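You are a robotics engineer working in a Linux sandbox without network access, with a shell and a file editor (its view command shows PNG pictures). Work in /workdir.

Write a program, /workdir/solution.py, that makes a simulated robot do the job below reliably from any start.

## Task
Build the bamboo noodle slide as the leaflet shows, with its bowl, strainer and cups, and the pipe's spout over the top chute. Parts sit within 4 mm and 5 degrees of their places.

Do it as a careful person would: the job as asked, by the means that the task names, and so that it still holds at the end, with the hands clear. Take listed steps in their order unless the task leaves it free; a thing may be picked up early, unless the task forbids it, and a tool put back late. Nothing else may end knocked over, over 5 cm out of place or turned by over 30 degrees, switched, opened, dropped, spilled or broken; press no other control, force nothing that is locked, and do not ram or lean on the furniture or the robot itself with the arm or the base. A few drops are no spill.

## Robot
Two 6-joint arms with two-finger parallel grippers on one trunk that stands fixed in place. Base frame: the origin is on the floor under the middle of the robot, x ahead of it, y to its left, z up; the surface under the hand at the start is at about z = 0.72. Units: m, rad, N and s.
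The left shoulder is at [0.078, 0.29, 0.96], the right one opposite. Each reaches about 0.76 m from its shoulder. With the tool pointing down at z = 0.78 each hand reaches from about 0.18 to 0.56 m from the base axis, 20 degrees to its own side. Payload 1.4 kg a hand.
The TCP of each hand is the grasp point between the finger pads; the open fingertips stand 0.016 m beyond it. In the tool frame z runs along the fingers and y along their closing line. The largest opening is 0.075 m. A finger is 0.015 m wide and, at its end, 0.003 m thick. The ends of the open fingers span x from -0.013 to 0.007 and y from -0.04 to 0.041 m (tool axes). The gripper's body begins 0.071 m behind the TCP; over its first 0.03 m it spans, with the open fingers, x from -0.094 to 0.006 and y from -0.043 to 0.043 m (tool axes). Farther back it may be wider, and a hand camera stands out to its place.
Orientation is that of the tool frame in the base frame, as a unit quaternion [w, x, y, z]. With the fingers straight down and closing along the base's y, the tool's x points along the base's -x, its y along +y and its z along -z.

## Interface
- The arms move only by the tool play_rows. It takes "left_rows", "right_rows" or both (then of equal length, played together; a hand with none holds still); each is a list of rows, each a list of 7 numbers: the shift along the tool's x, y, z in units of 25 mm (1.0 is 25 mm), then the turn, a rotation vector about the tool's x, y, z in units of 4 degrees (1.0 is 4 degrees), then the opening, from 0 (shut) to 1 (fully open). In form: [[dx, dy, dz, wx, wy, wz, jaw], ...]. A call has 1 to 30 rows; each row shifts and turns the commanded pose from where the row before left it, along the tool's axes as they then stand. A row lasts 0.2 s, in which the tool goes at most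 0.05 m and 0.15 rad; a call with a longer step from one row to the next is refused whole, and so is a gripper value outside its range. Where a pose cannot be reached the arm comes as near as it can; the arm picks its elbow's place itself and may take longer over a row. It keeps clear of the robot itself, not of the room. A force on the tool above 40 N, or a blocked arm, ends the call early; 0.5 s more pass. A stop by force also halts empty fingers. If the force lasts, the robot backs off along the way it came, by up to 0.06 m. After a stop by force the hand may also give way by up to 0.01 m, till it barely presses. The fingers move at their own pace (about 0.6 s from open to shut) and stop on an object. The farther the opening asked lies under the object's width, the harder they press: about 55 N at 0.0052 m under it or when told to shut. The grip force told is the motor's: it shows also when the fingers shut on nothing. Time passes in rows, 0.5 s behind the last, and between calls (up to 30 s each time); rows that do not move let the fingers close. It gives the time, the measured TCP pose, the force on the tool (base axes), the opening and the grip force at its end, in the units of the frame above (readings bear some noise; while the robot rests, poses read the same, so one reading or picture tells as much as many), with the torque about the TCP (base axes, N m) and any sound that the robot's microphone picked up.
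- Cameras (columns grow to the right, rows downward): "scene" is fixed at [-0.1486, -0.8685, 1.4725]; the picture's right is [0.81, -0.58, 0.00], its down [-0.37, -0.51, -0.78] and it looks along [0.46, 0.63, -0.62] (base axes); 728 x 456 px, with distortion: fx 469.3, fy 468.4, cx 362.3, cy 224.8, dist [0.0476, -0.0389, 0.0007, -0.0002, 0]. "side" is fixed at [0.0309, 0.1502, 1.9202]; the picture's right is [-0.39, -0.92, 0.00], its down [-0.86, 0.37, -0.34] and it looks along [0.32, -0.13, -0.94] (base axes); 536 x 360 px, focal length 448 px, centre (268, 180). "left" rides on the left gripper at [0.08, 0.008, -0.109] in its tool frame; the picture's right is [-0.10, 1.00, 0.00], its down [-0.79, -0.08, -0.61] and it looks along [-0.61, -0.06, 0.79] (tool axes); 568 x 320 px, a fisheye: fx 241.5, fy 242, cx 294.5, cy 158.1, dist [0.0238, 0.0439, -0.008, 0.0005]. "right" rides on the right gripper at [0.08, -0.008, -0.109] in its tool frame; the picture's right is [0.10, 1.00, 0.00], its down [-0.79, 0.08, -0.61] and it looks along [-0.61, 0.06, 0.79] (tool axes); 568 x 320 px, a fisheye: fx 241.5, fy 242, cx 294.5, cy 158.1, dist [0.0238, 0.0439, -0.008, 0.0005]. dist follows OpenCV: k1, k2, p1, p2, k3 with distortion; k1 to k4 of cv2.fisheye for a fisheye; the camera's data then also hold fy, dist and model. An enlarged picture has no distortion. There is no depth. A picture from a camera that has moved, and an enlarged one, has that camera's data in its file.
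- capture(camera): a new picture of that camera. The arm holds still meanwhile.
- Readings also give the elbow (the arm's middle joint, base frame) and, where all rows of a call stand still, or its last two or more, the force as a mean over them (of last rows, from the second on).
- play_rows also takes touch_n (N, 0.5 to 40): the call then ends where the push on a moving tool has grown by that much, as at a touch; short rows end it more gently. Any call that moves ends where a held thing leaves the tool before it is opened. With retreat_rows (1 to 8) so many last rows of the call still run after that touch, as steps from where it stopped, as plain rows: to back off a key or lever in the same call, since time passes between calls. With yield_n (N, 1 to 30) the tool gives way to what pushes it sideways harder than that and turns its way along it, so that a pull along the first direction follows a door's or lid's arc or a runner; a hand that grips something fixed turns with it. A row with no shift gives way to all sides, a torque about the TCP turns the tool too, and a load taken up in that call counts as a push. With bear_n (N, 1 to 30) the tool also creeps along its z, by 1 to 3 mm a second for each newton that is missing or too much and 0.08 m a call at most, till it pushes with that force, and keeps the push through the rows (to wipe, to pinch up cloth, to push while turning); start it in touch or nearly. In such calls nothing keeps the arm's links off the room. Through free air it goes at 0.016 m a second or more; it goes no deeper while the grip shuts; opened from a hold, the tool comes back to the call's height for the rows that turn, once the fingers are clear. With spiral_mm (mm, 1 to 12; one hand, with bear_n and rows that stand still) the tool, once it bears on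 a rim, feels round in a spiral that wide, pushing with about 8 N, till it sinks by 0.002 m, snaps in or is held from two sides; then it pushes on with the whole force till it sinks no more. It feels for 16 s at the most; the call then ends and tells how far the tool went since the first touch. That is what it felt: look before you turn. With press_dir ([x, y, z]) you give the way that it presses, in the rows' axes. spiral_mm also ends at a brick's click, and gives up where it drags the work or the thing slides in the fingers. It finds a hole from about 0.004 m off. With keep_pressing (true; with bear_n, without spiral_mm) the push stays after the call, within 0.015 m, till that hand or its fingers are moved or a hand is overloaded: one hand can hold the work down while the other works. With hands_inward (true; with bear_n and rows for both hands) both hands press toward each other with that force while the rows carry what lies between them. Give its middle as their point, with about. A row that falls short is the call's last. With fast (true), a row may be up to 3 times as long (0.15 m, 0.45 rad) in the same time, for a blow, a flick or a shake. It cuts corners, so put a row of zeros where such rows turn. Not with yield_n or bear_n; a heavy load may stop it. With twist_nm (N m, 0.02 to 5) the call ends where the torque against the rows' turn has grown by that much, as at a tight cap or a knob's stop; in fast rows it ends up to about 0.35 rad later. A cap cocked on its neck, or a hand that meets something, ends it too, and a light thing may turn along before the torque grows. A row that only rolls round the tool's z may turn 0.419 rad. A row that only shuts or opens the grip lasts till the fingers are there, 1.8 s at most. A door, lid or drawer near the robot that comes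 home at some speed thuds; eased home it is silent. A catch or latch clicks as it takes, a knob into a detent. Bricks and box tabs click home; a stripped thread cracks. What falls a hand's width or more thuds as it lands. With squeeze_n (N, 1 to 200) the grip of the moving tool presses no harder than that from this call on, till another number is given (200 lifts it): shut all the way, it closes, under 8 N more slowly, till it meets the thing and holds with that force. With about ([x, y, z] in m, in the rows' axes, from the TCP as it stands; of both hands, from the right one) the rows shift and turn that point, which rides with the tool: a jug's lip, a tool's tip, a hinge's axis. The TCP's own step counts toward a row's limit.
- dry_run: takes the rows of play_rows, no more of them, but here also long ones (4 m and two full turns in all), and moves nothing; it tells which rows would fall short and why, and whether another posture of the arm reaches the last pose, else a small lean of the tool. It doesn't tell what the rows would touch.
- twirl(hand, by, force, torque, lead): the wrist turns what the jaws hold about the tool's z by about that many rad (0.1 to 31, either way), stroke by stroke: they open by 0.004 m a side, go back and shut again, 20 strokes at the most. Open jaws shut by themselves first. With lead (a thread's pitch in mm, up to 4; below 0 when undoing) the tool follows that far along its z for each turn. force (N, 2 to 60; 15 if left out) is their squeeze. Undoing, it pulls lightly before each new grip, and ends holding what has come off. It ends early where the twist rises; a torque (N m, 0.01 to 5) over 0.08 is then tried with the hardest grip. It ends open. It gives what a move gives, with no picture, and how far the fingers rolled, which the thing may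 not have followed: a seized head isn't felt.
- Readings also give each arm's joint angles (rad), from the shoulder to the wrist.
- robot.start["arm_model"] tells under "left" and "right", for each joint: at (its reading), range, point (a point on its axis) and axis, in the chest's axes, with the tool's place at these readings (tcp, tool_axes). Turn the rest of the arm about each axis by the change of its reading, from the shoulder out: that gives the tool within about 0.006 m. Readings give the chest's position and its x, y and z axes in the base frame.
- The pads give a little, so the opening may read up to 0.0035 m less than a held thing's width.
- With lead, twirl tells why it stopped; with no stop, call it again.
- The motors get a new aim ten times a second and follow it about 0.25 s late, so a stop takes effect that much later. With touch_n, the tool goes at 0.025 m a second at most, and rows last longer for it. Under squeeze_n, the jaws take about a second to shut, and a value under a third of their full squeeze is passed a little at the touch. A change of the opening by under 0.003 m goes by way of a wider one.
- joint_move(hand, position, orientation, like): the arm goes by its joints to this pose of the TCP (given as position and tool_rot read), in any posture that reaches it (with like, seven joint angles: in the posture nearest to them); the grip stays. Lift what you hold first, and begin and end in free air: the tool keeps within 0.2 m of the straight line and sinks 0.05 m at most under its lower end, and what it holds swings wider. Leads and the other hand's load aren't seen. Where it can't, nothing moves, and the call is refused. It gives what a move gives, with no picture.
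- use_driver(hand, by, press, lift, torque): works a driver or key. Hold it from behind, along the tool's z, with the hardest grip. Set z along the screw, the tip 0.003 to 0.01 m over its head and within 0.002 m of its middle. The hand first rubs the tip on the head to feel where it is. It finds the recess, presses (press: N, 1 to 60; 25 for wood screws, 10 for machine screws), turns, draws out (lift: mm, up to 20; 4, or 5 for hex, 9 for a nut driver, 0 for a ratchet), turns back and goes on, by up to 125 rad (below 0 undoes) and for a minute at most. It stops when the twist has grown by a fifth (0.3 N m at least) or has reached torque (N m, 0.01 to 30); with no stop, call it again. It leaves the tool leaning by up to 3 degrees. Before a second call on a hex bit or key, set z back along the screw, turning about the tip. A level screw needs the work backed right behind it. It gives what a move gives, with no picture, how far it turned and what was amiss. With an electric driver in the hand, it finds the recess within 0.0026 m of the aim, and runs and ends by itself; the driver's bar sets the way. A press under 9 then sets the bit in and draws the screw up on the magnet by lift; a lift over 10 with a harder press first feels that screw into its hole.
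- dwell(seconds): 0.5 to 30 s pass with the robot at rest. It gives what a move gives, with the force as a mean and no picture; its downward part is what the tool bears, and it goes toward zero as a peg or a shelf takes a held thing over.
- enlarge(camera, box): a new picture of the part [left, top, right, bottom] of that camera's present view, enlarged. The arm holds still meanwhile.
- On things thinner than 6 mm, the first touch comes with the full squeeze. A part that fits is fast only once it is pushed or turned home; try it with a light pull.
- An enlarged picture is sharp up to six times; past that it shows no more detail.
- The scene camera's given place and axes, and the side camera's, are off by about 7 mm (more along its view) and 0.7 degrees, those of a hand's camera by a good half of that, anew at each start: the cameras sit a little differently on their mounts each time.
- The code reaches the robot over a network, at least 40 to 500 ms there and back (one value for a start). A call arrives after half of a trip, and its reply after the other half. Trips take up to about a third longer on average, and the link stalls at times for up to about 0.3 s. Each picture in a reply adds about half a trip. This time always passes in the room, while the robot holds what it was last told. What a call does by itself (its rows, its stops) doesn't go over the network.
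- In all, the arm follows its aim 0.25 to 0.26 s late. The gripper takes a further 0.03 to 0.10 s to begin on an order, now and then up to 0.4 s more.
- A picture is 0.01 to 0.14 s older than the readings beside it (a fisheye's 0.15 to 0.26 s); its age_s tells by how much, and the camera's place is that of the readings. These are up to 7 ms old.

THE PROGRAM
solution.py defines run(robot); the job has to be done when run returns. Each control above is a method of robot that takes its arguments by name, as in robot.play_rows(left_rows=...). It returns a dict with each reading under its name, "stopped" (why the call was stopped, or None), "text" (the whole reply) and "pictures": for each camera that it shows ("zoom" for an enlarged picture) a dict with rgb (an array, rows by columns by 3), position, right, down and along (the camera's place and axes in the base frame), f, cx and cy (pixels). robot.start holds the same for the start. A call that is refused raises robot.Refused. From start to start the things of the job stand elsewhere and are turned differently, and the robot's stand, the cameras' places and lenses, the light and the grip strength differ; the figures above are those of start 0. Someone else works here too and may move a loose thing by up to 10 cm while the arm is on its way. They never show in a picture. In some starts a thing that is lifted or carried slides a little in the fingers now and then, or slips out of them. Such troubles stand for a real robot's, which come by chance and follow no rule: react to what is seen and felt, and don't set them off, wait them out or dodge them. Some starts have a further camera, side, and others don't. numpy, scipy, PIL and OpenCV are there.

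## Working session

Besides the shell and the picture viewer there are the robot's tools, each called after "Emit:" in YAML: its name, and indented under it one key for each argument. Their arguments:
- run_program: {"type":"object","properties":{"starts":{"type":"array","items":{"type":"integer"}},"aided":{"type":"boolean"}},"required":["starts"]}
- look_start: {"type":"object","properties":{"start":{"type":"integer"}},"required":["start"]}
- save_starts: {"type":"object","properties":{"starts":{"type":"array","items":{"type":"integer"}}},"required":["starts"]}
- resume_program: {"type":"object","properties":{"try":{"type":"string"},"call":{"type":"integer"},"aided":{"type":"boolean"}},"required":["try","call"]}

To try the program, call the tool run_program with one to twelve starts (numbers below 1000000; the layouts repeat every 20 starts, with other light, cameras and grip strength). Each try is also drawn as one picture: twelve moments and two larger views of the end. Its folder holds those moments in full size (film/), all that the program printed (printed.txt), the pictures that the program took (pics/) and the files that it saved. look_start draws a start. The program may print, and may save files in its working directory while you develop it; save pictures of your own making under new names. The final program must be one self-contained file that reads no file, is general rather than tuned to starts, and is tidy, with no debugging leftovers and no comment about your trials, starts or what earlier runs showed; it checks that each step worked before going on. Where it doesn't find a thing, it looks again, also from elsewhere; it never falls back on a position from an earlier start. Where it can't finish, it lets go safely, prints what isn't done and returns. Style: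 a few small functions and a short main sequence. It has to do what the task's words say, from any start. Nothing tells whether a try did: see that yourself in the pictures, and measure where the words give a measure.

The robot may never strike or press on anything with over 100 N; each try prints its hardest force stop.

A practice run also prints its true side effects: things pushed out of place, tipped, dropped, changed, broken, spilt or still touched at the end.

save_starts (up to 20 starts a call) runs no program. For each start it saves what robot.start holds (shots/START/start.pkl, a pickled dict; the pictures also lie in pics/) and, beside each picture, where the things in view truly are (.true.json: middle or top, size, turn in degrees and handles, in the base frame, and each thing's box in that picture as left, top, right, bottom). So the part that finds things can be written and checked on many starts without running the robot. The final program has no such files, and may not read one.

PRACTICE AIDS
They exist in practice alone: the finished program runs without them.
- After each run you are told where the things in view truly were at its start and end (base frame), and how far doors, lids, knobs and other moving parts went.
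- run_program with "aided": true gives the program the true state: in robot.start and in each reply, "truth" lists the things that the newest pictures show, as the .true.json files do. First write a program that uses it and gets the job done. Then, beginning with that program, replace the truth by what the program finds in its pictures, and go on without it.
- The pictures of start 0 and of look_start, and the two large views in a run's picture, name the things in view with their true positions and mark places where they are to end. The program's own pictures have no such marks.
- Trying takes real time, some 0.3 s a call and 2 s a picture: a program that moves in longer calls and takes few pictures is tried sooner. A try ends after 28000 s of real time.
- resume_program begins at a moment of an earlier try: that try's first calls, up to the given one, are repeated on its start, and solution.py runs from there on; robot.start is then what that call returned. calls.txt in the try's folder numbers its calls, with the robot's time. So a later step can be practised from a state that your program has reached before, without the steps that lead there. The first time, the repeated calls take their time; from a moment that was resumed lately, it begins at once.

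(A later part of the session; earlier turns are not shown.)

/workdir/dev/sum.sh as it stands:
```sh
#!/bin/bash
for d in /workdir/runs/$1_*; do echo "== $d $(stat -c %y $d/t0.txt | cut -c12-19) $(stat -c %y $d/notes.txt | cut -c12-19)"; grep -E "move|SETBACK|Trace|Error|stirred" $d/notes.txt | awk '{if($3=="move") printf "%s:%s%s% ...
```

Emit:
run_program:
  starts: [104,105,110,111,112,113,115,117,119,102,118,107]
  aided: true

```text
start 104: the program ran to its end; ended at 1278 s after 602 calls; force stops 0; side effects: none; picture: runs/017_start104/film.png
truly, at the start (base frame, m): noodle slide base middle [0.572, 0.0, 0.737], turned -90.0 degrees; short red banded post middle [0.369, -0.445, 0.748], turned 98.0 degrees; short red banded post middle [0.439, -0.211, 0.732], turned -135.0 degrees; bamboo chute middle [0.518, 0.261, 0.748], turned 180.0 degrees; medium yellow banded post middle [0.548, -0.269, 0.787], turned -91.0 degrees; medium yellow banded post middle [0.548, -0.327, 0.787], turned -91.0 degrees; bamboo chute middle [0.651, 0.338, 0.748], turned 0.0 degrees; tall blue banded post middle [0.606, -0.269, 0.812], turned -91.0 degrees; tall blue banded post middle [0.606, -0.327, 0.812], turned -91.0 degrees; bamboo chute middle [0.528, 0.472, 0.748], turned 0.0 degrees; bamboo water pipe middle [0.68, -0.385, 0.838], turned -135.0 degrees; blue drip bowl middle [0.57, -0.443, 0.741], turned 96.0 degrees; woven strainer middle [0.358, -0.232, 0.737], turned -115.0 degrees; white dipping cup middle [0.394, 0.084, 0.745], turned -167.0 degrees; white dipping cup middle [0.381, -0.045, 0.745], turned 29.0 degrees; cane holder middle [0.577, -0.298, 0.734], turned -91.0 degrees
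truly, at the end (base frame, m): noodle slide base middle [0.572, 0.0, 0.737], turned -90.0 degrees; short red banded post middle [0.517, 0.077, 0.766], turned -137.0 degrees; short red banded post middle [0.517, -0.053, 0.766], turned 155.0 degrees; bamboo chute middle [0.593, -0.024, 0.86], turned 121.0 degrees; medium yellow banded post middle [0.637, -0.097, 0.791], turned -2.0 degrees; medium yellow banded post middle [0.57, 0.015, 0.791], turned -23.0 degrees; bamboo chute middle [0.517, -0.008, 0.81], turned -90.0 degrees; tall blue banded post middle [0.647, 0.11, 0.816], turned -1.0 degrees; tall blue banded post middle [0.647, -0.02, 0.816], turned 70.0 degrees; bamboo chute middle [0.647, 0.025, 0.91], turned -90.0 degrees; bamboo water pipe middle [0.647, 0.155, 0.856], turned -90.0 degrees; blue drip bowl middle [0.521, -0.142, 0.759], turned 111.0 degrees; woven strainer middle [0.518, -0.142, 0.771], turned 158.0 degrees; white dipping cup middle [0.499, 0.165, 0.763], turned -5.0 degrees; white dipping cup middle [0.569, 0.166, 0.763], turned 130.0 degrees
Setback: the red is not where it was
Setback: the chute was not caught
The slide is built.

start 105: the program ran to its end; ended at 992 s after 557 calls; force stops 0; side effects: none; picture: runs/017_start105/film.png
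truly, at the start (base frame, m): noodle slide base middle [0.495, 0.035, 0.737], turned -84.0 degrees; short red banded post middle [0.394, -0.443, 0.748], turned 174.0 degrees; short red banded post middle [0.518, -0.395, 0.748], turned 121.0 degrees; bamboo chute middle [0.279, 0.179, 0.748], turned 102.0 degrees; medium yellow banded post middle [0.451, -0.234, 0.787], turned -86.0 degrees; medium yellow banded post middle [0.455, -0.292, 0.787], turned -86.0 degrees; bamboo chute middle [0.57, 0.341, 0.748], turned -24.0 degrees; tall blue banded post middle [0.509, -0.23, 0.812], turned -86.0 degrees; tall blue banded post middle [0.513, -0.287, 0.812], turned -86.0 degrees; bamboo chute middle [0.386, 0.521, 0.748], turned 15.0 degrees; bamboo water pipe middle [0.572, -0.245, 0.852], turned 56.0 degrees; blue drip bowl middle [0.288, -0.442, 0.741], turned 141.0 degrees; woven strainer middle [0.279, -0.25, 0.737], turned -89.0 degrees; white dipping cup middle [0.293, -0.02, 0.745], turned 25.0 degrees; white dipping cup middle [0.266, -0.099, 0.745], turned 93.0 degrees; cane holder middle [0.482, -0.261, 0.734], turned -86.0 degrees
truly, at the end (base frame, m): noodle slide base middle [0.495, 0.035, 0.737], turned -84.0 degrees; short red banded post middle [0.446, -0.023, 0.766], turned 73.0 degrees; short red banded post middle [0.432, 0.106, 0.766], turned 114.0 degrees; bamboo chute middle [0.519, 0.013, 0.86], turned 127.0 degrees; medium yellow banded post middle [0.57, -0.054, 0.791], turned -121.0 degrees; medium yellow banded post middle [0.491, 0.049, 0.791], turned -136.0 degrees; bamboo chute middle [0.442, 0.022, 0.81], turned -84.0 degrees; tall blue banded post middle [0.558, 0.153, 0.816], turned -105.0 degrees; tall blue banded post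 middle [0.572, 0.023, 0.816], turned -83.0 degrees; bamboo chute middle [0.567, 0.068, 0.91], turned -84.0 degrees; bamboo water pipe middle [0.552, 0.197, 0.856], turned -85.0 degrees; blue drip bowl middle [0.459, -0.111, 0.759], turned -65.0 degrees; woven strainer middle [0.459, -0.11, 0.771], turned 131.0 degrees; white dipping cup middle [0.474, 0.201, 0.763], turned 88.0 degrees; white dipping cup middle [0.404, 0.193, 0.763], turned 94.0 degrees
The slide is built.

start 110: the program ran to its end; ended at 886 s after 555 calls; force stops 0; side effects: none; picture: runs/017_start110/film.png
truly, at the start (base frame, m): noodle slide base middle [0.518, -0.059, 0.737], turned -91.0 degrees; short red banded post middle [0.325, -0.203, 0.748], turned -170.0 degrees; short red banded post middle [0.295, -0.516, 0.748], turned 21.0 degrees; bamboo chute middle [0.432, 0.208, 0.748], turned 179.0 degrees; medium yellow banded post middle [0.513, -0.301, 0.787], turned -90.0 degrees; medium yellow banded post middle [0.512, -0.359, 0.787], turned -90.0 degrees; bamboo chute middle [0.488, 0.282, 0.748], turned -2.0 degrees; tall blue banded post middle [0.571, -0.301, 0.812], turned -90.0 degrees; tall blue banded post middle [0.57, -0.359, 0.812], turned -90.0 degrees; bamboo chute middle [0.462, 0.441, 0.748], turned 127.0 degrees; bamboo water pipe middle [0.317, -0.256, 0.838], turned -152.0 degrees; blue drip bowl middle [0.482, -0.48, 0.741], turned -22.0 degrees; woven strainer middle [0.336, -0.122, 0.737], turned -93.0 degrees; white dipping cup middle [0.333, 0.1, 0.745], turned 19.0 degrees; white dipping cup middle [0.323, -0.006, 0.745], turned -102.0 degrees; cane holder middle [0.541, -0.33, 0.734], turned -90.0 degrees
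truly, at the end (base frame, m): noodle slide base middle [0.518, -0.059, 0.737], turned -91.0 degrees; short red banded post middle [0.462, -0.111, 0.766], turned -151.0 degrees; short red banded post middle [0.465, 0.019, 0.766], turned -33.0 degrees; bamboo chute middle [0.539, -0.084, 0.86], turned 120.0 degrees; medium yellow banded post middle [0.581, -0.157, 0.791], turned -69.0 degrees; medium yellow banded post middle [0.516, -0.044, 0.791], turned -149.0 degrees; bamboo chute middle [0.463, -0.066, 0.81], turned -91.0 degrees; tall blue banded post middle [0.595, 0.05, 0.816], turned -46.0 degrees; tall blue banded post middle [0.593, -0.08, 0.816], turned -91.0 degrees; bamboo chute middle [0.593, -0.035, 0.91], turned -91.0 degrees; bamboo water pipe middle [0.596, 0.094, 0.856], turned -91.0 degrees; blue drip bowl middle [0.463, -0.2, 0.759], turned -102.0 degrees; woven strainer middle [0.463, -0.2, 0.771], turned -75.0 degrees; white dipping cup middle [0.517, 0.106, 0.763], turned 122.0 degrees; white dipping cup middle [0.447, 0.108, 0.763], turned -81.0 degrees
Setback: the cup is not where it was
The slide is built.

start 111: the program ran to its end; ended at 1100 s after 680 calls; force stops 0; side effects: none; picture: runs/017_start111/film.png
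truly, at the start (base frame, m): noodle slide base middle [0.537, -0.104, 0.737], turned -93.0 degrees; short red banded post middle [0.709, -0.378, 0.748], turned 144.0 degrees; short red banded post middle [0.304, -0.21, 0.748], turned 49.0 degrees; bamboo chute middle [0.516, 0.157, 0.748], turned 172.0 degrees; medium yellow banded post middle [0.514, -0.394, 0.787], turned -84.0 degrees; medium yellow banded post middle [0.521, -0.452, 0.787], turned -84.0 degrees; bamboo chute middle [0.489, 0.262, 0.748], turned -2.0 degrees; tall blue banded post middle [0.572, -0.388, 0.812], turned -84.0 degrees; tall blue banded post middle [0.578, -0.446, 0.812], turned -84.0 degrees; bamboo chute middle [0.577, 0.414, 0.748], turned 23.0 degrees; bamboo water pipe middle [0.505, -0.527, 0.838], turned 159.0 degrees; blue drip bowl middle [0.315, -0.479, 0.741], turned 36.0 degrees; woven strainer middle [0.322, -0.3, 0.737], turned 91.0 degrees; white dipping cup middle [0.332, 0.094, 0.745], turned 121.0 degrees; white dipping cup middle [0.328, -0.098, 0.745], turned -36.0 degrees; cane holder middle [0.546, -0.42, 0.734], turned -84.0 degrees
truly, at the end (base frame, m): noodle slide base middle [0.537, -0.104, 0.737], turned -93.0 degrees; short red banded post middle [0.48, -0.154, 0.766], turned 137.0 degrees; short red banded post middle [0.486, -0.025, 0.766], turned -29.0 degrees; bamboo chute middle [0.557, -0.129, 0.86], turned 118.0 degrees; medium yellow banded post middle [0.597, -0.203, 0.791], turned -133.0 degrees; medium yellow banded post middle [0.535, -0.089, 0.791], turned -63.0 degrees; bamboo chute middle [0.613, -0.082, 0.91], turned -93.0 degrees; tall blue banded post middle [0.617, 0.003, 0.816], turned -27.0 degrees; tall blue banded post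 middle [0.611, -0.127, 0.816], turned -19.0 degrees; bamboo chute middle [0.482, -0.11, 0.81], turned -93.0 degrees; bamboo water pipe middle [0.618, 0.047, 0.856], turned -95.0 degrees; blue drip bowl middle [0.477, -0.243, 0.759], turned -19.0 degrees; woven strainer middle [0.479, -0.243, 0.771], turned 45.0 degrees; white dipping cup middle [0.471, 0.066, 0.763], turned 20.0 degrees; white dipping cup middle [0.542, 0.062, 0.763], turned 58.0 degrees
Setback: the left arm has no free way
Setback: the left arm has no free way
Setback: the left arm has no free way
The slide is built.

start 112: the program ran to its end; ended at 916 s after 564 calls; force stops 0; side effects: none; picture: runs/017_start112/film.png
truly, at the start (base frame, m): noodle slide base middle [0.536, -0.057, 0.737], turned -85.0 degrees; short red banded post middle [0.309, -0.529, 0.748], turned 146.0 degrees; short red banded post middle [0.307, -0.131, 0.748], turned 74.0 degrees; bamboo chute middle [0.48, 0.198, 0.748], turned -179.0 degrees; medium yellow banded post middle [0.511, -0.308, 0.787], turned -90.0 degrees; medium yellow banded post middle [0.511, -0.366, 0.787], turned -90.0 degrees; bamboo chute middle [0.505, 0.279, 0.748], turned -174.0 degrees; tall blue banded post middle [0.569, -0.308, 0.812], turned -90.0 degrees; tall blue banded post middle [0.569, -0.366, 0.812], turned -90.0 degrees; bamboo chute middle [0.565, 0.398, 0.748], turned 2.0 degrees; bamboo water pipe middle [0.609, -0.438, 0.838], turned 63.0 degrees; blue drip bowl middle [0.461, -0.523, 0.741], turned -71.0 degrees; woven strainer middle [0.326, -0.356, 0.737], turned -94.0 degrees; white dipping cup middle [0.314, 0.073, 0.745], turned 67.0 degrees; white dipping cup middle [0.307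, -0.049, 0.745], turned 156.0 degrees; cane holder middle [0.54, -0.337, 0.734], turned -90.0 degrees
truly, at the end (base frame, m): noodle slide base middle [0.536, -0.057, 0.737], turned -85.0 degrees; short red banded post middle [0.476, 0.015, 0.766], turned 61.0 degrees; short red banded post middle [0.486, -0.115, 0.766], turned 164.0 degrees; bamboo chute middle [0.609, -0.027, 0.91], turned -86.0 degrees; medium yellow banded post middle [0.608, -0.149, 0.791], turned -87.0 degrees; medium yellow banded post middle [0.533, -0.043, 0.791], turned -95.0 degrees; bamboo chute middle [0.559, -0.081, 0.86], turned 126.0 degrees; tall blue banded post middle [0.603, 0.058, 0.816], turned -47.0 degrees; tall blue banded post middle [0.613, -0.071, 0.816], turned -18.0 degrees; bamboo chute middle [0.482, -0.07, 0.81], turned -85.0 degrees; bamboo water pipe middle [0.598, 0.103, 0.856], turned -87.0 degrees; blue drip bowl middle [0.495, -0.202, 0.759], turned -67.0 degrees; woven strainer middle [0.497, -0.203, 0.771], turned -107.0 degrees; white dipping cup middle [0.519, 0.108, 0.763], turned -174.0 degrees; white dipping cup middle [0.45, 0.102, 0.763], turned -139.0 degrees
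Setback: the right arm does not reach there
The slide is built.

start 113: the program ran to its end; ended at 1006 s after 642 calls; force stops 0; side effects: none; picture: runs/017_start113/film.png
truly, at the start (base frame, m): noodle slide base middle [0.515, -0.142, 0.737], turned -89.0 degrees; short red banded post middle [0.253, -0.155, 0.748], turned 172.0 degrees; short red banded post middle [0.305, -0.513, 0.748], turned 179.0 degrees; bamboo chute middle [0.426, 0.111, 0.748], turned 177.0 degrees; medium yellow banded post middle [0.521, -0.432, 0.787], turned -87.0 degrees; medium yellow banded post middle [0.523, -0.49, 0.787], turned -87.0 degrees; bamboo chute middle [0.469, 0.19, 0.748], turned 4.0 degrees; tall blue banded post middle [0.579, -0.429, 0.812], turned -87.0 degrees; tall blue banded post middle [0.581, -0.487, 0.812], turned -87.0 degrees; bamboo chute middle [0.44, 0.307, 0.748], turned -167.0 degrees; bamboo water pipe middle [0.469, -0.547, 0.838], turned 176.0 degrees; blue drip bowl middle [0.309, -0.653, 0.741], turned -115.0 degrees; woven strainer middle [0.344, -0.42, 0.737], turned -101.0 degrees; white dipping cup middle [0.342, -0.013, 0.745], turned 36.0 degrees; white dipping cup middle [0.345, -0.273, 0.745], turned 40.0 degrees; cane holder middle [0.551, -0.46, 0.734], turned -87.0 degrees
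truly, at the end (base frame, m): noodle slide base middle [0.515, -0.142, 0.737], turned -89.0 degrees; short red banded post middle [0.459, -0.066, 0.766], turned 60.0 degrees; short red banded post middle [0.462, -0.197, 0.766], turned 7.0 degrees; bamboo chute middle [0.461, -0.152, 0.81], turned -89.0 degrees; medium yellow banded post middle [0.581, -0.238, 0.791], turned 64.0 degrees; medium yellow banded post middle [0.512, -0.128, 0.791], turned -67.0 degrees; bamboo chute middle [0.59, -0.116, 0.91], turned -89.0 degrees; tall blue banded post middle [0.588, -0.031, 0.816], turned -11.0 degrees; tall blue banded post middle [0.591, -0.161, 0.816], turned 4.0 degrees; bamboo chute middle [0.536, -0.166, 0.86], turned 122.0 degrees; bamboo water pipe middle [0.588, 0.013, 0.856], turned -89.0 degrees; blue drip bowl middle [0.467, -0.285, 0.759], turned -53.0 degrees; woven strainer middle [0.467, -0.284, 0.771], turned 63.0 degrees; white dipping cup middle [0.439, 0.022, 0.763], turned -2.0 degrees; white dipping cup middle [0.509, 0.023, 0.763], turned 127.0 degrees
Setback: the chute was not caught
Setback: the left arm was stopped: stopped in row 9 (left hand): the held thing left the tool; the commanded pose is now the measured one
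The slide is built.

start 115: the program ran to its end; ended at 890 s after 558 calls; force stops 0; side effects: none; picture: runs/017_start115/film.png
truly, at the start (base frame, m): noodle slide base middle [0.559, -0.089, 0.737], turned 89.0 degrees; short red banded post middle [0.415, -0.201, 0.748], turned 2.0 degrees; short red banded post middle [0.481, -0.548, 0.748], turned 15.0 degrees; bamboo chute middle [0.551, 0.154, 0.748], turned -180.0 degrees; medium yellow banded post middle [0.589, -0.377, 0.787], turned -83.0 degrees; medium yellow banded post middle [0.596, -0.434, 0.787], turned -83.0 degrees; bamboo chute middle [0.519, 0.222, 0.748], turned 2.0 degrees; tall blue banded post middle [0.647, -0.37, 0.812], turned -83.0 degrees; tall blue banded post middle [0.653, -0.428, 0.812], turned -83.0 degrees; bamboo chute middle [0.468, 0.37, 0.748], turned -136.0 degrees; bamboo water pipe middle [0.55, -0.537, 0.838], turned 13.0 degrees; blue drip bowl middle [0.377, -0.526, 0.741], turned -88.0 degrees; woven strainer middle [0.371, -0.316, 0.737], turned -7.0 degrees; white dipping cup middle [0.365, 0.14, 0.745], turned 66.0 degrees; white dipping cup middle [0.367, 0.038, 0.745], turned 124.0 degrees; cane holder middle [0.621, -0.402, 0.734], turned -83.0 degrees
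truly, at the end (base frame, m): noodle slide base middle [0.559, -0.089, 0.737], turned 89.0 degrees; short red banded post middle [0.613, -0.167, 0.766], turned -84.0 degrees; short red banded post middle [0.614, -0.037, 0.766], turned 44.0 degrees; bamboo chute middle [0.613, -0.082, 0.81], turned 89.0 degrees; medium yellow banded post middle [0.496, 0.009, 0.791], turned -44.0 degrees; medium yellow banded post middle [0.561, -0.103, 0.791], turned -109.0 degrees; bamboo chute middle [0.538, -0.065, 0.86], turned -60.0 degrees; tall blue banded post middle [0.483, -0.198, 0.816], turned 25.0 degrees; tall blue banded post middle [0.484, -0.068, 0.816], turned -3.0 degrees; bamboo chute middle [0.484, -0.114, 0.91], turned 89.0 degrees; bamboo water pipe middle [0.481, -0.243, 0.856], turned 90.0 degrees; blue drip bowl middle [0.612, 0.051, 0.759], turned -141.0 degrees; woven strainer middle [0.61, 0.05, 0.771], turned -74.0 degrees; white dipping cup middle [0.63, -0.256, 0.763], turned 30.0 degrees; white dipping cup middle [0.56, -0.254, 0.763], turned 128.0 degrees
Setback: the cup is not where it was
Setback: the bowl or the base does not show where it should be
The slide is built.

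start 117: the program ran to its end; ended at 1239 s after 757 calls; force stops 0; side effects: slide pipe is still touched; picture: runs/017_start117/film.png
truly, at the start (base frame, m): noodle slide base middle [0.498, 0.003, 0.737], turned -96.0 degrees; short red banded post middle [0.632, -0.294, 0.748], turned 51.0 degrees; short red banded post middle [0.248, -0.107, 0.748], turned 71.0 degrees; bamboo chute middle [0.445, 0.258, 0.748], turned -180.0 degrees; medium yellow banded post middle [0.453, -0.261, 0.787], turned -89.0 degrees; medium yellow banded post middle [0.454, -0.319, 0.787], turned -89.0 degrees; bamboo chute middle [0.464, 0.335, 0.748], turned 1.0 degrees; tall blue banded post middle [0.511, -0.26, 0.812], turned -89.0 degrees; tall blue banded post middle [0.512, -0.318, 0.812], turned -89.0 degrees; bamboo chute middle [0.477, 0.454, 0.748], turned 157.0 degrees; bamboo water pipe middle [0.397, -0.408, 0.838], turned -117.0 degrees; blue drip bowl middle [0.283, -0.401, 0.741], turned -64.0 degrees; woven strainer middle [0.29, -0.242, 0.737], turned -95.0 degrees; white dipping cup middle [0.27, 0.212, 0.745], turned -74.0 degrees; white dipping cup middle [0.232, 0.054, 0.745], turned 137.0 degrees; cane holder middle [0.482, -0.289, 0.734], turned -89.0 degrees
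truly, at the end (base frame, m): noodle slide base middle [0.498, 0.003, 0.737], turned -96.0 degrees; short red banded post middle [0.438, -0.044, 0.766], turned -55.0 degrees; short red banded post middle [0.452, 0.086, 0.766], turned -102.0 degrees; bamboo chute middle [0.576, 0.02, 0.91], turned -97.0 degrees; medium yellow banded post middle [0.551, -0.101, 0.791], turned 71.0 degrees; medium yellow banded post middle [0.497, 0.017, 0.791], turned -18.0 degrees; bamboo chute middle [0.443, 0.0, 0.81], turned -96.0 degrees; tall blue banded post middle [0.585, 0.104, 0.816], turned -106.0 degrees; tall blue banded post middle [0.57, -0.025, 0.816], turned 9.0 degrees; bamboo chute middle [0.516, -0.024, 0.86], turned 115.0 degrees; bamboo water pipe middle [0.272, 0.018, 0.88], turned 39.0 degrees; blue drip bowl middle [0.431, -0.132, 0.759], turned -155.0 degrees; woven strainer middle [0.431, -0.132, 0.771], turned -3.0 degrees; white dipping cup middle [0.514, 0.169, 0.763], turned -149.0 degrees; white dipping cup middle [0.444, 0.176, 0.763], turned -163.0 degrees; cane holder middle [0.481, -0.287, 0.734], turned -90.0 degrees
Setback: the right arm has no free way
Setback: the right arm has no free way
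Setback: the right arm has no free way
Setback: the right arm has no free way
Setback: the yellow or the base does not show where it should be
Setback: the left arm has no free way
Setback: the pipe did not stay where it was put
Setback: the pipe is not where it was
Setback: the pipe is not where it was
Setback: the left arm has no free way
Setback: the left arm does not reach there
Not in place: the pipe

start 119: the program ran to its end; ended at 874 s after 495 calls; force stops 0; side effects: none; picture: runs/017_start119/film.png
truly, at the start (base frame, m): noodle slide base middle [0.472, -0.15, 0.737], turned -90.0 degrees; short red banded post middle [0.448, -0.561, 0.748], turned -67.0 degrees; short red banded post middle [0.605, -0.304, 0.748], turned 4.0 degrees; bamboo chute middle [0.529, 0.107, 0.748], turned 178.0 degrees; medium yellow banded post middle [0.475, -0.389, 0.787], turned -90.0 degrees; medium yellow banded post middle [0.475, -0.447, 0.787], turned -90.0 degrees; bamboo chute middle [0.439, 0.182, 0.748], turned 2.0 degrees; tall blue banded post middle [0.533, -0.389, 0.812], turned -90.0 degrees; tall blue banded post middle [0.533, -0.447, 0.812], turned -90.0 degrees; bamboo chute middle [0.467, 0.324, 0.748], turned 164.0 degrees; bamboo water pipe middle [0.583, -0.512, 0.838], turned 171.0 degrees; blue drip bowl middle [0.329, -0.566, 0.741], turned -108.0 degrees; woven strainer middle [0.293, -0.32, 0.737], turned -8.0 degrees; white dipping cup middle [0.258, 0.039, 0.745], turned -6.0 degrees; white dipping cup middle [0.298, -0.093, 0.745], turned 120.0 degrees; cane holder middle [0.504, -0.418, 0.734], turned -90.0 degrees
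truly, at the end (base frame, m): noodle slide base middle [0.472, -0.15, 0.737], turned -90.0 degrees; short red banded post middle [0.417, -0.073, 0.766], turned -39.0 degrees; short red banded post middle [0.417, -0.203, 0.766], turned -57.0 degrees; bamboo chute middle [0.417, -0.157, 0.81], turned -90.0 degrees; medium yellow banded post middle [0.469, -0.135, 0.791], turned -133.0 degrees; medium yellow banded post middle [0.537, -0.247, 0.791], turned 144.0 degrees; bamboo chute middle [0.547, -0.125, 0.91], turned -90.0 degrees; tall blue banded post middle [0.547, -0.17, 0.816], turned -80.0 degrees; tall blue banded post middle [0.547, -0.04, 0.816], turned -26.0 degrees; bamboo chute middle [0.493, -0.174, 0.86], turned 121.0 degrees; bamboo water pipe middle [0.547, 0.005, 0.856], turned -89.0 degrees; blue drip bowl middle [0.421, -0.292, 0.759], turned -14.0 degrees; woven strainer middle [0.419, -0.291, 0.771], turned -83.0 degrees; white dipping cup middle [0.399, 0.015, 0.763], turned -75.0 degrees; white dipping cup middle [0.469, 0.015, 0.763], turned -112.0 degrees
Setback: the bowl is not where it was
The slide is built.

start 102: the program ran to its end; ended at 934 s after 474 calls; force stops 0; side effects: none; picture: runs/017_start102/film.png
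truly, at the start (base frame, m): noodle slide base middle [0.489, -0.141, 0.737], turned -88.0 degrees; short red banded post middle [0.395, -0.56, 0.748], turned -147.0 degrees; short red banded post middle [0.281, -0.257, 0.748], turned -55.0 degrees; bamboo chute middle [0.456, 0.113, 0.748], turned 178.0 degrees; medium yellow banded post middle [0.529, -0.433, 0.787], turned -95.0 degrees; medium yellow banded post middle [0.524, -0.491, 0.787], turned -95.0 degrees; bamboo chute middle [0.45, 0.185, 0.748], turned -1.0 degrees; tall blue banded post middle [0.587, -0.438, 0.812], turned -95.0 degrees; tall blue banded post middle [0.582, -0.496, 0.812], turned -95.0 degrees; bamboo chute middle [0.537, 0.311, 0.748], turned 178.0 degrees; bamboo water pipe middle [0.696, -0.482, 0.838], turned 49.0 degrees; blue drip bowl middle [0.346, -0.685, 0.741], turned -150.0 degrees; woven strainer middle [0.301, -0.472, 0.737], turned 163.0 degrees; white dipping cup middle [0.306, -0.016, 0.745], turned 53.0 degrees; white dipping cup middle [0.287, -0.159, 0.745], turned 155.0 degrees; cane holder middle [0.555, -0.464, 0.734], turned -95.0 degrees
truly, at the end (base frame, m): noodle slide base middle [0.489, -0.141, 0.737], turned -88.0 degrees; short red banded post middle [0.431, -0.066, 0.766], turned -91.0 degrees; short red banded post middle [0.436, -0.195, 0.766], turned -24.0 degrees; bamboo chute middle [0.434, -0.15, 0.81], turned -88.0 degrees; medium yellow banded post middle [0.485, -0.126, 0.791], turned -119.0 degrees; medium yellow banded post middle [0.557, -0.236, 0.791], turned -140.0 degrees; bamboo chute middle [0.509, 0.264, 0.74], turned -25.0 degrees; tall blue banded post middle [0.56, -0.028, 0.816], turned -68.0 degrees; tall blue banded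 post middle [0.564, -0.158, 0.816], turned -42.0 degrees; bamboo chute middle [0.51, -0.164, 0.86], turned 123.0 degrees; bamboo water pipe middle [0.696, -0.482, 0.838], turned 49.0 degrees; blue drip bowl middle [0.441, -0.285, 0.759], turned -145.0 degrees; woven strainer middle [0.441, -0.284, 0.771], turned 173.0 degrees; white dipping cup middle [0.41, 0.023, 0.763], turned 68.0 degrees; white dipping cup middle [0.479, 0.026, 0.763], turned -171.0 degrees
Setback: the left arm was stopped: stopped in row 10 (left hand): the held thing left the tool; the commanded pose is now the measured one
Setback: the chute is not where it was
Setback: the chute was not caught
Setback: no hand can bring the chute on the blue posts
Setback: no hand can bring the chute on the blue posts
Setback: no hand can bring the chute on the blue posts
Not in place: the chute on the blue posts, the pipe

start 118: the program ran to its end; ended at 1118 s after 684 calls; force stops 0; side effects: none; picture: runs/017_start118/film.png
truly, at the start (base frame, m): noodle slide base middle [0.59, -0.089, 0.737], turned -88.0 degrees; short red banded post middle [0.347, -0.538, 0.748], turned 24.0 degrees; short red banded post middle [0.326, -0.465, 0.748], turned 59.0 degrees; bamboo chute middle [0.545, 0.158, 0.748], turned -180.0 degrees; medium yellow banded post middle [0.466, -0.35, 0.787], turned -97.0 degrees; medium yellow banded post middle [0.459, -0.408, 0.787], turned -97.0 degrees; bamboo chute middle [0.53, 0.27, 0.748], turned -6.0 degrees; tall blue banded post middle [0.524, -0.358, 0.812], turned -97.0 degrees; tall blue banded post middle [0.517, -0.415, 0.812], turned -97.0 degrees; bamboo chute middle [0.468, 0.375, 0.748], turned 1.0 degrees; bamboo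 water pipe middle [0.729, -0.378, 0.838], turned 89.0 degrees; blue drip bowl middle [0.5, -0.594, 0.741], turned 98.0 degrees; woven strainer middle [0.384, -0.228, 0.737], turned -114.0 degrees; white dipping cup middle [0.366, 0.046, 0.745], turned -154.0 degrees; white dipping cup middle [0.409, -0.091, 0.745], turned 77.0 degrees; cane holder middle [0.492, -0.383, 0.734], turned -97.0 degrees
truly, at the end (base frame, m): noodle slide base middle [0.59, -0.089, 0.737], turned -88.0 degrees; short red banded post middle [0.532, -0.014, 0.766], turned 73.0 degrees; short red banded post middle [0.537, -0.144, 0.766], turned -74.0 degrees; bamboo chute middle [0.612, -0.112, 0.86], turned 123.0 degrees; medium yellow banded post middle [0.587, -0.074, 0.791], turned -66.0 degrees; medium yellow banded post middle [0.658, -0.183, 0.791], turned -76.0 degrees; bamboo chute middle [0.535, -0.099, 0.81], turned -88.0 degrees; tall blue banded post middle [0.666, -0.106, 0.816], turned -118.0 degrees; tall blue banded post middle [0.66, 0.024, 0.816], turned 27.0 degrees; bamboo chute middle [0.663, -0.061, 0.91], turned -88.0 degrees; bamboo water pipe middle [0.658, 0.069, 0.856], turned -88.0 degrees; blue drip bowl middle [0.543, -0.233, 0.759], turned 110.0 degrees; woven strainer middle [0.542, -0.232, 0.771], turned -103.0 degrees; white dipping cup middle [0.51, 0.075, 0.763], turned -54.0 degrees; white dipping cup middle [0.579, 0.076, 0.763], turned 171.0 degrees
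Setback: the blue did not stay where it was put
The slide is built.

start 107: the program ran to its end; ended at 774 s after 449 calls; force stops 0; side effects: none; picture: runs/017_start107/film.png
truly, at the start (base frame, m): noodle slide base middle [0.566, -0.107, 0.737], turned -89.0 degrees; short red banded post middle [0.361, -0.238, 0.748], turned 108.0 degrees; short red banded post middle [0.296, -0.159, 0.748], turned 88.0 degrees; bamboo chute middle [0.505, 0.158, 0.748], turned 178.0 degrees; medium yellow banded post middle [0.511, -0.358, 0.787], turned -90.0 degrees; medium yellow banded post middle [0.511, -0.416, 0.787], turned -90.0 degrees; bamboo chute middle [0.549, 0.235, 0.748], turned -5.0 degrees; tall blue banded post middle [0.569, -0.358, 0.812], turned -90.0 degrees; tall blue banded post middle [0.569, -0.416, 0.812], turned -90.0 degrees; bamboo chute middle [0.452, 0.391, 0.748], turned 37.0 degrees; bamboo water pipe middle [0.55, -0.48, 0.838], turned -71.0 degrees; blue drip bowl middle [0.435, -0.541, 0.741], turned 10.0 degrees; woven strainer middle [0.346, -0.383, 0.737], turned 129.0 degrees; white dipping cup middle [0.323, 0.184, 0.745], turned -66.0 degrees; white dipping cup middle [0.331, -0.016, 0.745], turned -85.0 degrees; cane holder middle [0.54, -0.387, 0.734], turned -90.0 degrees
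truly, at the end (base frame, m): noodle slide base middle [0.566, -0.107, 0.737], turned -89.0 degrees; short red banded post middle [0.51, -0.031, 0.766], turned 111.0 degrees; short red banded post middle [0.512, -0.161, 0.766], turned 107.0 degrees; bamboo chute middle [0.586, -0.132, 0.86], turned 122.0 degrees; medium yellow banded post middle [0.632, -0.204, 0.791], turned -12.0 degrees; medium yellow banded post middle [0.563, -0.093, 0.791], turned -64.0 degrees; bamboo chute middle [0.512, -0.117, 0.81], turned -89.0 degrees; tall blue banded post middle [0.642, -0.127, 0.816], turned -19.0 degrees; tall blue banded post middle [0.64, 0.004, 0.816], turned -11.0 degrees; bamboo chute middle [0.662, 0.125, 0.753], turned -62.0 degrees; bamboo water pipe middle [0.55, -0.48, 0.838], turned -71.0 degrees; blue drip bowl middle [0.515, -0.249, 0.759], turned 4.0 degrees; woven strainer middle [0.516, -0.249, 0.771], turned 133.0 degrees; white dipping cup middle [0.562, 0.059, 0.763], turned -111.0 degrees; white dipping cup middle [0.491, 0.058, 0.763], turned -8.0 degrees
Setback: the left arm was stopped: stopped in row 19 (left hand): the held thing left the tool; the commanded pose is now the measured one
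Setback: no hand can bring the chute on the blue posts
Setback: no hand can bring the chute on the blue posts
Setback: no hand can bring the chute on the blue posts
Setback: no hand can bring the chute on the blue posts
Setback: no hand can bring the chute on the blue posts
Not in place: the chute on the blue posts, the pipe
```

```bash
cd /workdir; cp -r src /tmp/src_017; dev/sum.sh 017
```

```text
== /workdir/runs/017_start102 22:14:39 22:47:28
26:cupL(1.4) 51:cupL(1.5) 82:bowR(1.4) 109:strR(3.1) 136:redR(1.5) 163:redR(1.7) 188:chuR(1.7) 219:yelR(1.5) 247:yelR(1.6) 274:chuL(2.4) 308:bluR(1.7) 336:bluR(1.8) ~9.1 371:chuL(3.5) 
   381 751s SETBACK the left arm was stopped: stopped in row 10 (left hand): the held thing left the tool; the commanded pose is now the measured one
396:chuL>(8.3) 421:chuR(2.9) 
   425 831s SETBACK the chute is not where it was
431:chuL(6.1) 
   439 862s SETBACK the chute was not caught

   465 866s SETBACK no hand can bring the chute on the blue posts

   469 866s SETBACK no hand can bring the chute on the blue posts

   473 866s SETBACK no hand can bring the chute on the blue posts

== /workdir/runs/017_start104 22:14:40 22:56:40
29:cupL(1.4) 55:cupL(1.5) 85:bowR(1.4) 117:strR(4.3) 145:redL(1.9) 
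   149 371s SETBACK the red is not where it was
155:redR(2.0) ~9.4 184:redR(3.6) 211:chuL(1.6) 242:yelR(1.8) ~7.7 274:yelR(2.1) ~9.0 305:chuL(2.2) 338:bluR>(5.3) 364:bluL(1.6) 394:bluR>(6.8) 420:bluR(2.9) 449:chuL(4.3) 
   457 1058s SETBACK the chute was not caught
465:chuL(4.2) 493:pipR>(6.6) 537:pipL(2.7) 
== /workdir/runs/017_start105 22:15:09 22:52:22
49:cupL(1.4) 75:cupL(1.4) 103:bowR(1.4) 138:strR(4.7) 166:redR(1.7) ~9.1 197:redR(1.6) 228:chuL(1.5) 257:yelL(1.7) ~9.1 284:yelR(2.1) ~8.5 314:chuL(3.0) ~3.5 346:bluL(2.1) ~8.9 378:bluR(2.6) ~7.3 410:chuL(2.5) ~1.7 442:pipR>(5.2) 487:pipL(1.6) 
== /workdir/runs/017_start107 22:15:43 22:46:08
29:cupL(1.5) 58:cupR(1.6) 85:bowR(1.4) 121:strR(4.3) 148:redL(1.8) 176:redR(2.0) 205:chuL(2.0) 234:yelR(1.7) ~7.1 266:yelR(2.0) ~9.0 295:chuR(2.6) 325:bluR(4.7) 364:bluR(1.9) 395:chuL(5.0) 
   409 697s SETBACK the left arm was stopped: stopped in row 19 (left hand): the held thing left the tool; the commanded pose is now the measured one

   432 702s SETBACK no hand can bring the chute on the blue posts

   436 702s SETBACK no hand can bring the chute on the blue posts

   440 702s SETBACK no hand can bring the chute on the blue posts

   444 702s SETBACK no hand can bring the chute on the blue posts

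   448 702s SETBACK no hand can bring the chute on the blue posts

== /workdir/runs/017_start110 22:15:42 22:50:32
52:cupL(1.4) 
   55 194s SETBACK the cup is not where it was
61:cupL(1.4) 92:cupL(1.4) 121:bowR(1.4) 150:strR(4.3) 179:redR(1.8) ~11.0 208:redL(2.1) 237:chuL(1.8) 267:yelR(1.8) ~11.8 299:yelR(1.9) ~10.6 329:chuR(2.2) 361:bluR(2.5) 395:bluR(1.7) 427:chuL>(6.5) 453:chuL(2.9) 484:pipL(2.2) 
== /workdir/runs/017_start111 22:15:08 22:55:08
29:cupL(1.5) 58:cupL(1.5) 86:bowR(1.4) 116:strR(3.3) 147:redR(1.8) 173:redR(2.5) ~10.4 202:chuL(1.9) 234:yelR(1.9) 263:yelR(2.2) ~9.5 294:chuL(2.6) 327:bluR(2.1) 362:bluR(1.7) 390:chuL(5.3) 420:pipR>(5.7) 475:pipL(2.0) 
   495 886s SETBACK the left arm has no free way
520:pipL(3.3) 
   540 937s SETBACK the left arm has no free way
566:pipL(4.9) 
   587 990s SETBACK the left arm has no free way
610:pipL(5.6) ~2.9 
== /workdir/runs/017_start112 22:15:03 22:50:01
29:cupL(1.4) 58:cupL(1.5) 89:bowR(1.4) 121:strR(4.4) 148:redR(1.6) 174:redR(1.7) 200:chuL(1.6) 229:yelR(1.6) ~9.9 259:yelR(1.9) ~10.4 288:chuL(2.2) 325:bluR(2.8) 360:bluR(2.2) 392:chuL>(6.6) 419:chuL(2.8) 448:pipR>(5.9) 
   455 794s SETBACK the right arm does not reach there
459:pipR>(8.1) 504:pipL(2.1) 
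== /workdir/runs/017_start113 22:15:10 22:53:28
29:cupL(1.4) 53:cupL(1.7) 80:bowR(1.4) ~1.2 115:strR(4.2) 147:redR(1.6) ~10.1 175:redR(1.8) 202:chuR(1.6) 231:yelR(1.8) 261:yelR(3.5) 290:chuL(5.0) 351:bluR(1.7) 383:bluR(1.8) 414:chuL(4.0) 
   422 745s SETBACK the chute was not caught
430:chuL(3.9) 
   439 766s SETBACK the left arm was stopped: stopped in row 9 (left hand): the held thing left the tool; the commanded pose is now the measured one
454:chuL>(8.6) 480:chuR(2.2) 543:pipR>(5.5) 582:pipL(2.1) 
== /workdir/runs/017_start115 22:15:38 22:50:46
26:cupR(1.5) 
   31 122s SETBACK the cup is not where it was
37:cupR(1.5) ~2.4 67:cupR(1.5) 94:bowR(1.8) 
   123 248s SETBACK the bowl or the base does not show where it should be
142:bowR(2.8) 174:strR(6.2) 202:redR(1.7) ~12.0 229:redR(1.9) ~10.4 259:chuL(4.5) 293:yelR(1.9) 321:yelR(1.6) 353:chuL(2.0) ~9.8 397:bluR(1.8) ~10.4 430:bluR(1.8) ~10.3 460:chuL(2.2) 496:pipR(2.0) 
== /workdir/runs/017_start117 22:14:38 22:58:16
51:cupL(1.5) 78:cupR(1.8) 107:bowR(1.8) 
   119 290s SETBACK the right arm has no free way

   131 314s SETBACK the right arm has no free way
135:bowR(2.7) 
   146 331s SETBACK the right arm has no free way

   158 354s SETBACK the right arm has no free way
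162:bowR(4.1) 192:strR(4.1) 221:redL(1.8) ~11.3 250:redR(2.0) ~9.8 279:chuL(1.6) 308:yelR(1.8) 338:yelR(2.5) 
   355 712s SETBACK the yellow or the base does not show where it should be
371:yelL(2.0) 399:chuL(1.7) 433:bluL(3.8) ~7.6 469:bluR(2.1) 500:chuL(3.0) 532:pipL(3.8) 
   551 1004s SETBACK the left arm has no free way

   577 1030s SETBACK the pipe did not stay where it was put
583:pipR>(11.0) 628:pipR>(7.5) 679:pipL(3.3) 
   683 1157s SETBACK the pipe is not where it was
713:pipR>(12.0) 
   717 1194s SETBACK the pipe is not where it was
725:pipL(6.5) 
   755 1232s SETBACK the left arm has no free way

   756 1238s SETBACK the left arm does not reach there

== /workdir/runs/017_start118 22:14:39 22:55:53
52:cupL(1.5) 83:cupL(1.5) 110:bowR(1.4) 140:strR(3.9) 167:redR(1.9) ~10.1 197:redR(1.7) 224:chuL(2.1) 257:yelR(2.1) 286:yelR(2.2) 314:chuL(3.2) 345:bluR>(5.2) 371:bluL(1.9) ~10.6 404:bluR>(7.2) 
   428 790s SETBACK the blue did not stay where it was put
434:bluR>(8.5) 460:bluR(3.2) 489:chuL(7.2) 520:pipR>(12.4) 565:pipR>(5.8) 605:pipL(2.2) 
== /workdir/runs/017_start119 22:15:44 22:48:30
29:cupL(1.4) 56:cupL(1.4) 85:bowR(1.4) 
   89 224s SETBACK the bowl is not where it was
95:bowR(1.4) 122:strR(3.9) 149:redR(1.7) 177:redR(1.9) 206:chuR(1.9) 235:yelR(1.6) ~9.3 270:yelR(2.0) 299:chuL(3.3) 336:bluR(1.6) 365:bluR(2.2) ~10.0 394:chuL(3.2) 427:pipR(3.8) ~6.9 
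```

```bash
cd /workdir; for r in runs/017_*; do grep -v " see " $r/notes.txt | awk -v r=$r '/move chute/{print r; p=1} /move (cup|bowl|str|red|yel|blue|pipe)/{p=0} p && /move|at grasp|gap|SETBACK|slid/{print "   ",$0}' | cut -c1-150 | grep -A5 -E "move chute.* (left|right) ([3-9]|2\.[4-9])" | grep -v "^--" | sed "s/^/${r: -3} /" ; done | grep -v "runs/"
```

```text
102     371 721s move chute left 3.45 [-40.7 1.6 43.4 | 14.5 137.9 31.8] True
102     378 745s at grasp [0.8 -0.2 0.9 | 0.1 -0.1 -0.1]
102     379 746s gap 0.042
102     381 751s SETBACK the left arm was stopped: stopped in row 10 (left hand): the held thing left the tool; the commanded pose is now the measured one
102     396 756s move chute left 8.26 [-43.4 -20.8 47.0 | 7.5 163.7 38.8] False
102     402 787s at grasp [1.7 1.5 -0.5 | -0.3 0.1 0.0]
102     403 788s gap 0.0058
102     407 791s slid [2.7 -1.2 1.2 | 3.8 -0.6 -1.7]
102     411 800s slid [-4.3 -0.1 -0.3 | 0.6 -0.6 0.2]
102     421 812s move chute right 2.89 [-20.9 0.9 43.1 | -153.2 0.1 13.1] True
102     425 831s SETBACK the chute is not where it was
102     431 831s move chute left 6.08 [-54.5 2.2 43.5 | 13.0 151.8 45.3] True
102     438 860s at grasp [1.7 -0.5 -1.2 | 0.1 0.1 -0.0]
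102     439 862s SETBACK the chute was not caught
102     465 866s SETBACK no hand can bring the chute on the blue posts
102     469 866s SETBACK no hand can bring the chute on the blue posts
102     473 866s SETBACK no hand can bring the chute on the blue posts
104     449 1032s move chute left 4.27 [-49.4 2.3 42.8 | 15.6 144.0 42.6] True
104     456 1056s at grasp [-3.6 1.5 1.0 | -0.4 -0.8 -0.0]
104     457 1058s SETBACK the chute was not caught
104     465 1062s move chute left 4.23 [-47.4 2.3 42.7 | 16.4 141.2 41.2] True
104     471 1081s at grasp [-1.4 0.0 -0.2 | 0.0 -0.3 0.0]
104     472 1083s gap 0.0377
104     476 1086s slid [-1.6 5.6 2.8 | 7.0 0.2 -6.9]
104     481 1096s slid [-0.0 0.1 0.4 | 0.6 0.1 -0.6]
105     314 629s move chute left 2.99 [-8.6 0.8 42.6 | -152.6 -6.2 48.2] True
105     321 651s at grasp [-0.5 0.4 -0.2 | 0.1 -0.1 -0.1]
105     322 653s gap 0.0433
105     326 656s slid [2.2 -0.1 -0.5 | 0.3 -0.3 -0.5]
105     331 664s slid [-1.2 0.0 0.7 | 0.2 -0.0 0.0]
105     410 807s move chute left 2.47 [-27.6 0.5 44.9 | 6.3 160.4 25.4] True
105     417 826s at grasp [0.2 -1.8 -0.2 | 0.3 0.1 0.2]
105     418 828s gap 0.0437
105     422 831s slid [-5.7 -0.9 3.4 | -3.3 0.4 1.3]
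105     427 839s slid [5.7 0.5 -2.7 | 4.1 -0.1 -2.0]
107     295 528s move chute right 2.63 [20.5 -0.5 41.1 | 152.6 -6.5 -67.0] True
107     301 545s at grasp [1.1 0.1 -1.1 | -0.0 0.0 -0.1]
107     302 547s gap 0.0437
107     306 550s slid [0.6 -0.0 -0.4 | -0.1 0.1 -0.1]
107     311 557s slid [0.1 0.2 0.1 | 0.1 0.1 -0.2]
107     395 669s move chute left 4.98 [-59.3 3.1 42.6 | 22.6 124.8 39.3] True
107     402 686s at grasp [0.6 1.0 -0.1 | -0.2 0.1 0.3]
107     403 688s gap 0.0364
107     407 691s slid [-0.7 1.7 0.6 | 7.3 -0.7 -9.9]
107     409 697s SETBACK the left arm was stopped: stopped in row 19 (left hand): the held thing left the tool; the commanded pose is now the measured one
107     432 702s SETBACK no hand can bring the chute on the blue posts
110     427 740s move chute left 6.54 [-23.7 -0.0 49.9 | -179.8 0.0 -8.8] False
110     434 761s at grasp [0.3 -1.7 2.1 | 0.4 0.2 -0.1]
110     435 762s gap 0.0445
110     439 765s slid [-0.4 -0.9 -1.3 | -2.0 0.0 -0.4]
110     443 769s slid [3.4 0.1 -0.3 | -0.3 -0.1 -0.0]
110     453 780s move chute left 2.88 [-41.2 1.2 44.3 | 13.7 125.6 22.5] True
110     460 797s at grasp [1.4 1.0 1.1 | -0.5 -0.1 0.2]
110     461 799s gap 0.0433
110     465 802s slid [-1.0 1.0 0.4 | -0.1 -0.5 1.0]
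110     471 816s slid [0.4 0.4 0.5 | -0.2 0.4 -0.4]
111     294 581s move chute left 2.6 [20.5 -0.1 42.8 | 158.5 -3.0 -72.7] True
111     301 607s at grasp [2.2 -2.6 0.1 | 0.2 0.1 0.3]
111     302 609s gap 0.0446
111     306 612s slid [-0.6 -1.6 -0.0 | -0.4 -0.1 0.2]
111     311 620s slid [-0.5 -0.5 0.2 | -0.9 0.1 0.9]
111     390 738s move chute left 5.27 [-62.8 3.0 43.0 | 19.4 136.5 44.5] True
111     397 758s at grasp [-0.3 -0.3 1.2 | 0.2 -0.3 0.1]
111     398 760s gap 0.0367
111     402 763s slid [-0.7 -0.5 -1.2 | 8.4 -2.8 -7.2]
111     407 772s slid [0.3 0.0 -0.4 | 1.2 -0.5 -1.0]
112     392 686s move chute left 6.62 [-31.5 -0.0 49.6 | -176.8 0.3 5.6] False
112     399 707s at grasp [3.5 0.2 0.7 | -0.3 0.7 0.1]
112     400 709s gap 0.0443
112     404 712s slid [-0.5 0.3 0.2 | -0.0 -0.1 0.0]
112     409 721s slid [0.2 0.2 -0.9 | -0.0 -0.5 -0.2]
112     419 732s move chute left 2.78 [-41.0 1.0 44.6 | 12.6 126.4 21.0] True
112     426 752s at grasp [0.3 -0.5 -1.2 | 0.1 0.1 -0.3]
112     427 753s gap 0.0433
112     431 756s slid [-0.1 0.6 0.7 | 0.2 -0.2 0.3]
112     436 763s slid [0.1 0.2 0.2 | -0.1 0.2 -0.4]
113     290 545s move chute left 5.05 [14.0 -1.0 39.9 | 146.8 -9.2 -61.2] True
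113     297 567s at grasp [1.8 -0.6 -1.1 | 0.1 0.4 0.2]
113     298 568s gap 0.0432
113     302 571s slid [-1.5 -1.5 1.1 | 0.3 -0.4 0.3]
113     307 579s slid [0.6 0.5 0.1 | 1.1 0.1 -1.1]
113     321 595s slid [0.3 0.2 -0.1 | 0.9 0.1 -0.7]
113     414 724s move chute left 4 [-47.6 2.3 42.8 | 18.6 129.9 34.9] True
113     421 744s at grasp [1.1 -1.0 -1.5 | 0.2 0.0 0.4]
113     422 745s SETBACK the chute was not caught
113     430 749s move chute left 3.94 [-44.2 2.2 42.7 | 18.5 128.0 33.1] True
113     436 762s at grasp [1.7 -0.1 -0.2 | -0.1 0.2 0.2]
113     437 763s gap 0.0401
113     439 766s SETBACK the left arm was stopped: stopped in row 9 (left hand): the held thing left the tool; the commanded pose is now the measured one
113     454 771s move chute left 8.61 [-13.3 -20.2 43.2 | 12.9 144.8 33.8] False
113     460 800s at grasp [0.4 0.1 -0.3 | -0.2 -0.1 -0.1]
113     461 801s gap 0.0051
113     465 803s slid [0.9 -1.6 5.7 | 0.1 -1.8 -0.7]
113     470 814s slid [0.3 -0.2 -0.4 | -0.4 -0.0 0.3]
115     259 478s move chute left 4.47 [24.8 -1.5 37.9 | 142.0 -11.4 -62.2] True
115     266 501s at grasp [1.3 -0.7 0.4 | 0.2 0.0 -0.0]
115     267 503s gap 0.0426
115     271 505s slid [0.2 0.2 -0.0 | 0.7 0.0 -0.8]
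115     276 514s slid [-1.7 -0.8 -0.1 | -0.7 0.6 0.1]
117     500 933s move chute left 2.98 [-27.0 0.8 43.8 | -153.3 3.7 -2.1] True
117     507 952s at grasp [0.1 0.4 0.5 | -0.1 -0.4 -0.4]
117     508 954s gap 0.0421
117     512 956s slid [0.2 0.3 0.0 | -0.1 0.3 -0.3]
117     518 966s slid [0.3 -0.1 0.1 | -0.2 -0.4 0.1]
118     314 584s move chute left 3.22 [45.5 0.0 41.8 | -162.8 -0.5 74.9] True
118     321 606s at grasp [1.2 -0.2 -1.3 | 0.2 0.2 0.3]
118     322 608s gap 0.045
118     326 610s slid [-1.2 -0.6 0.8 | 0.0 -0.2 -0.3]
118     331 618s slid [-0.1 0.2 0.6 | 0.0 0.3 -0.2]
118     489 902s move chute left 7.15 [-65.5 3.6 42.4 | 17.4 145.6 55.1] True
118     496 924s at grasp [1.6 -0.3 0.1 | 0.2 0.1 0.1]
118     497 925s gap 0.038
118     501 928s slid [-1.3 -0.2 -0.2 | 2.1 -1.5 -0.0]
118     506 936s slid [-0.1 -0.2 0.5 | -0.1 0.3 0.0]
119     299 576s move chute left 3.26 [14.1 0.3 42.3 | -156.5 -5.0 63.7] True
119     306 599s at grasp [1.2 0.1 -1.0 | -0.4 0.1 -0.4]
119     307 601s gap 0.0437
119     311 604s slid [-2.1 0.8 1.9 | -0.2 -0.0 0.3]
119     316 612s slid [1.6 0.2 -1.2 | 0.2 0.0 -0.3]
119     394 734s move chute left 3.21 [-28.0 1.5 42.5 | 14.0 137.6 30.5] True
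119     401 756s at grasp [2.4 0.5 -0.8 | 0.2 0.5 0.7]
119     402 757s gap 0.0427
119     406 760s slid [-0.4 -0.1 0.2 | 0.1 -0.2 0.1]
119     411 770s slid [-0.8 0.7 0.8 | -0.2 -0.1 -0.4]
```

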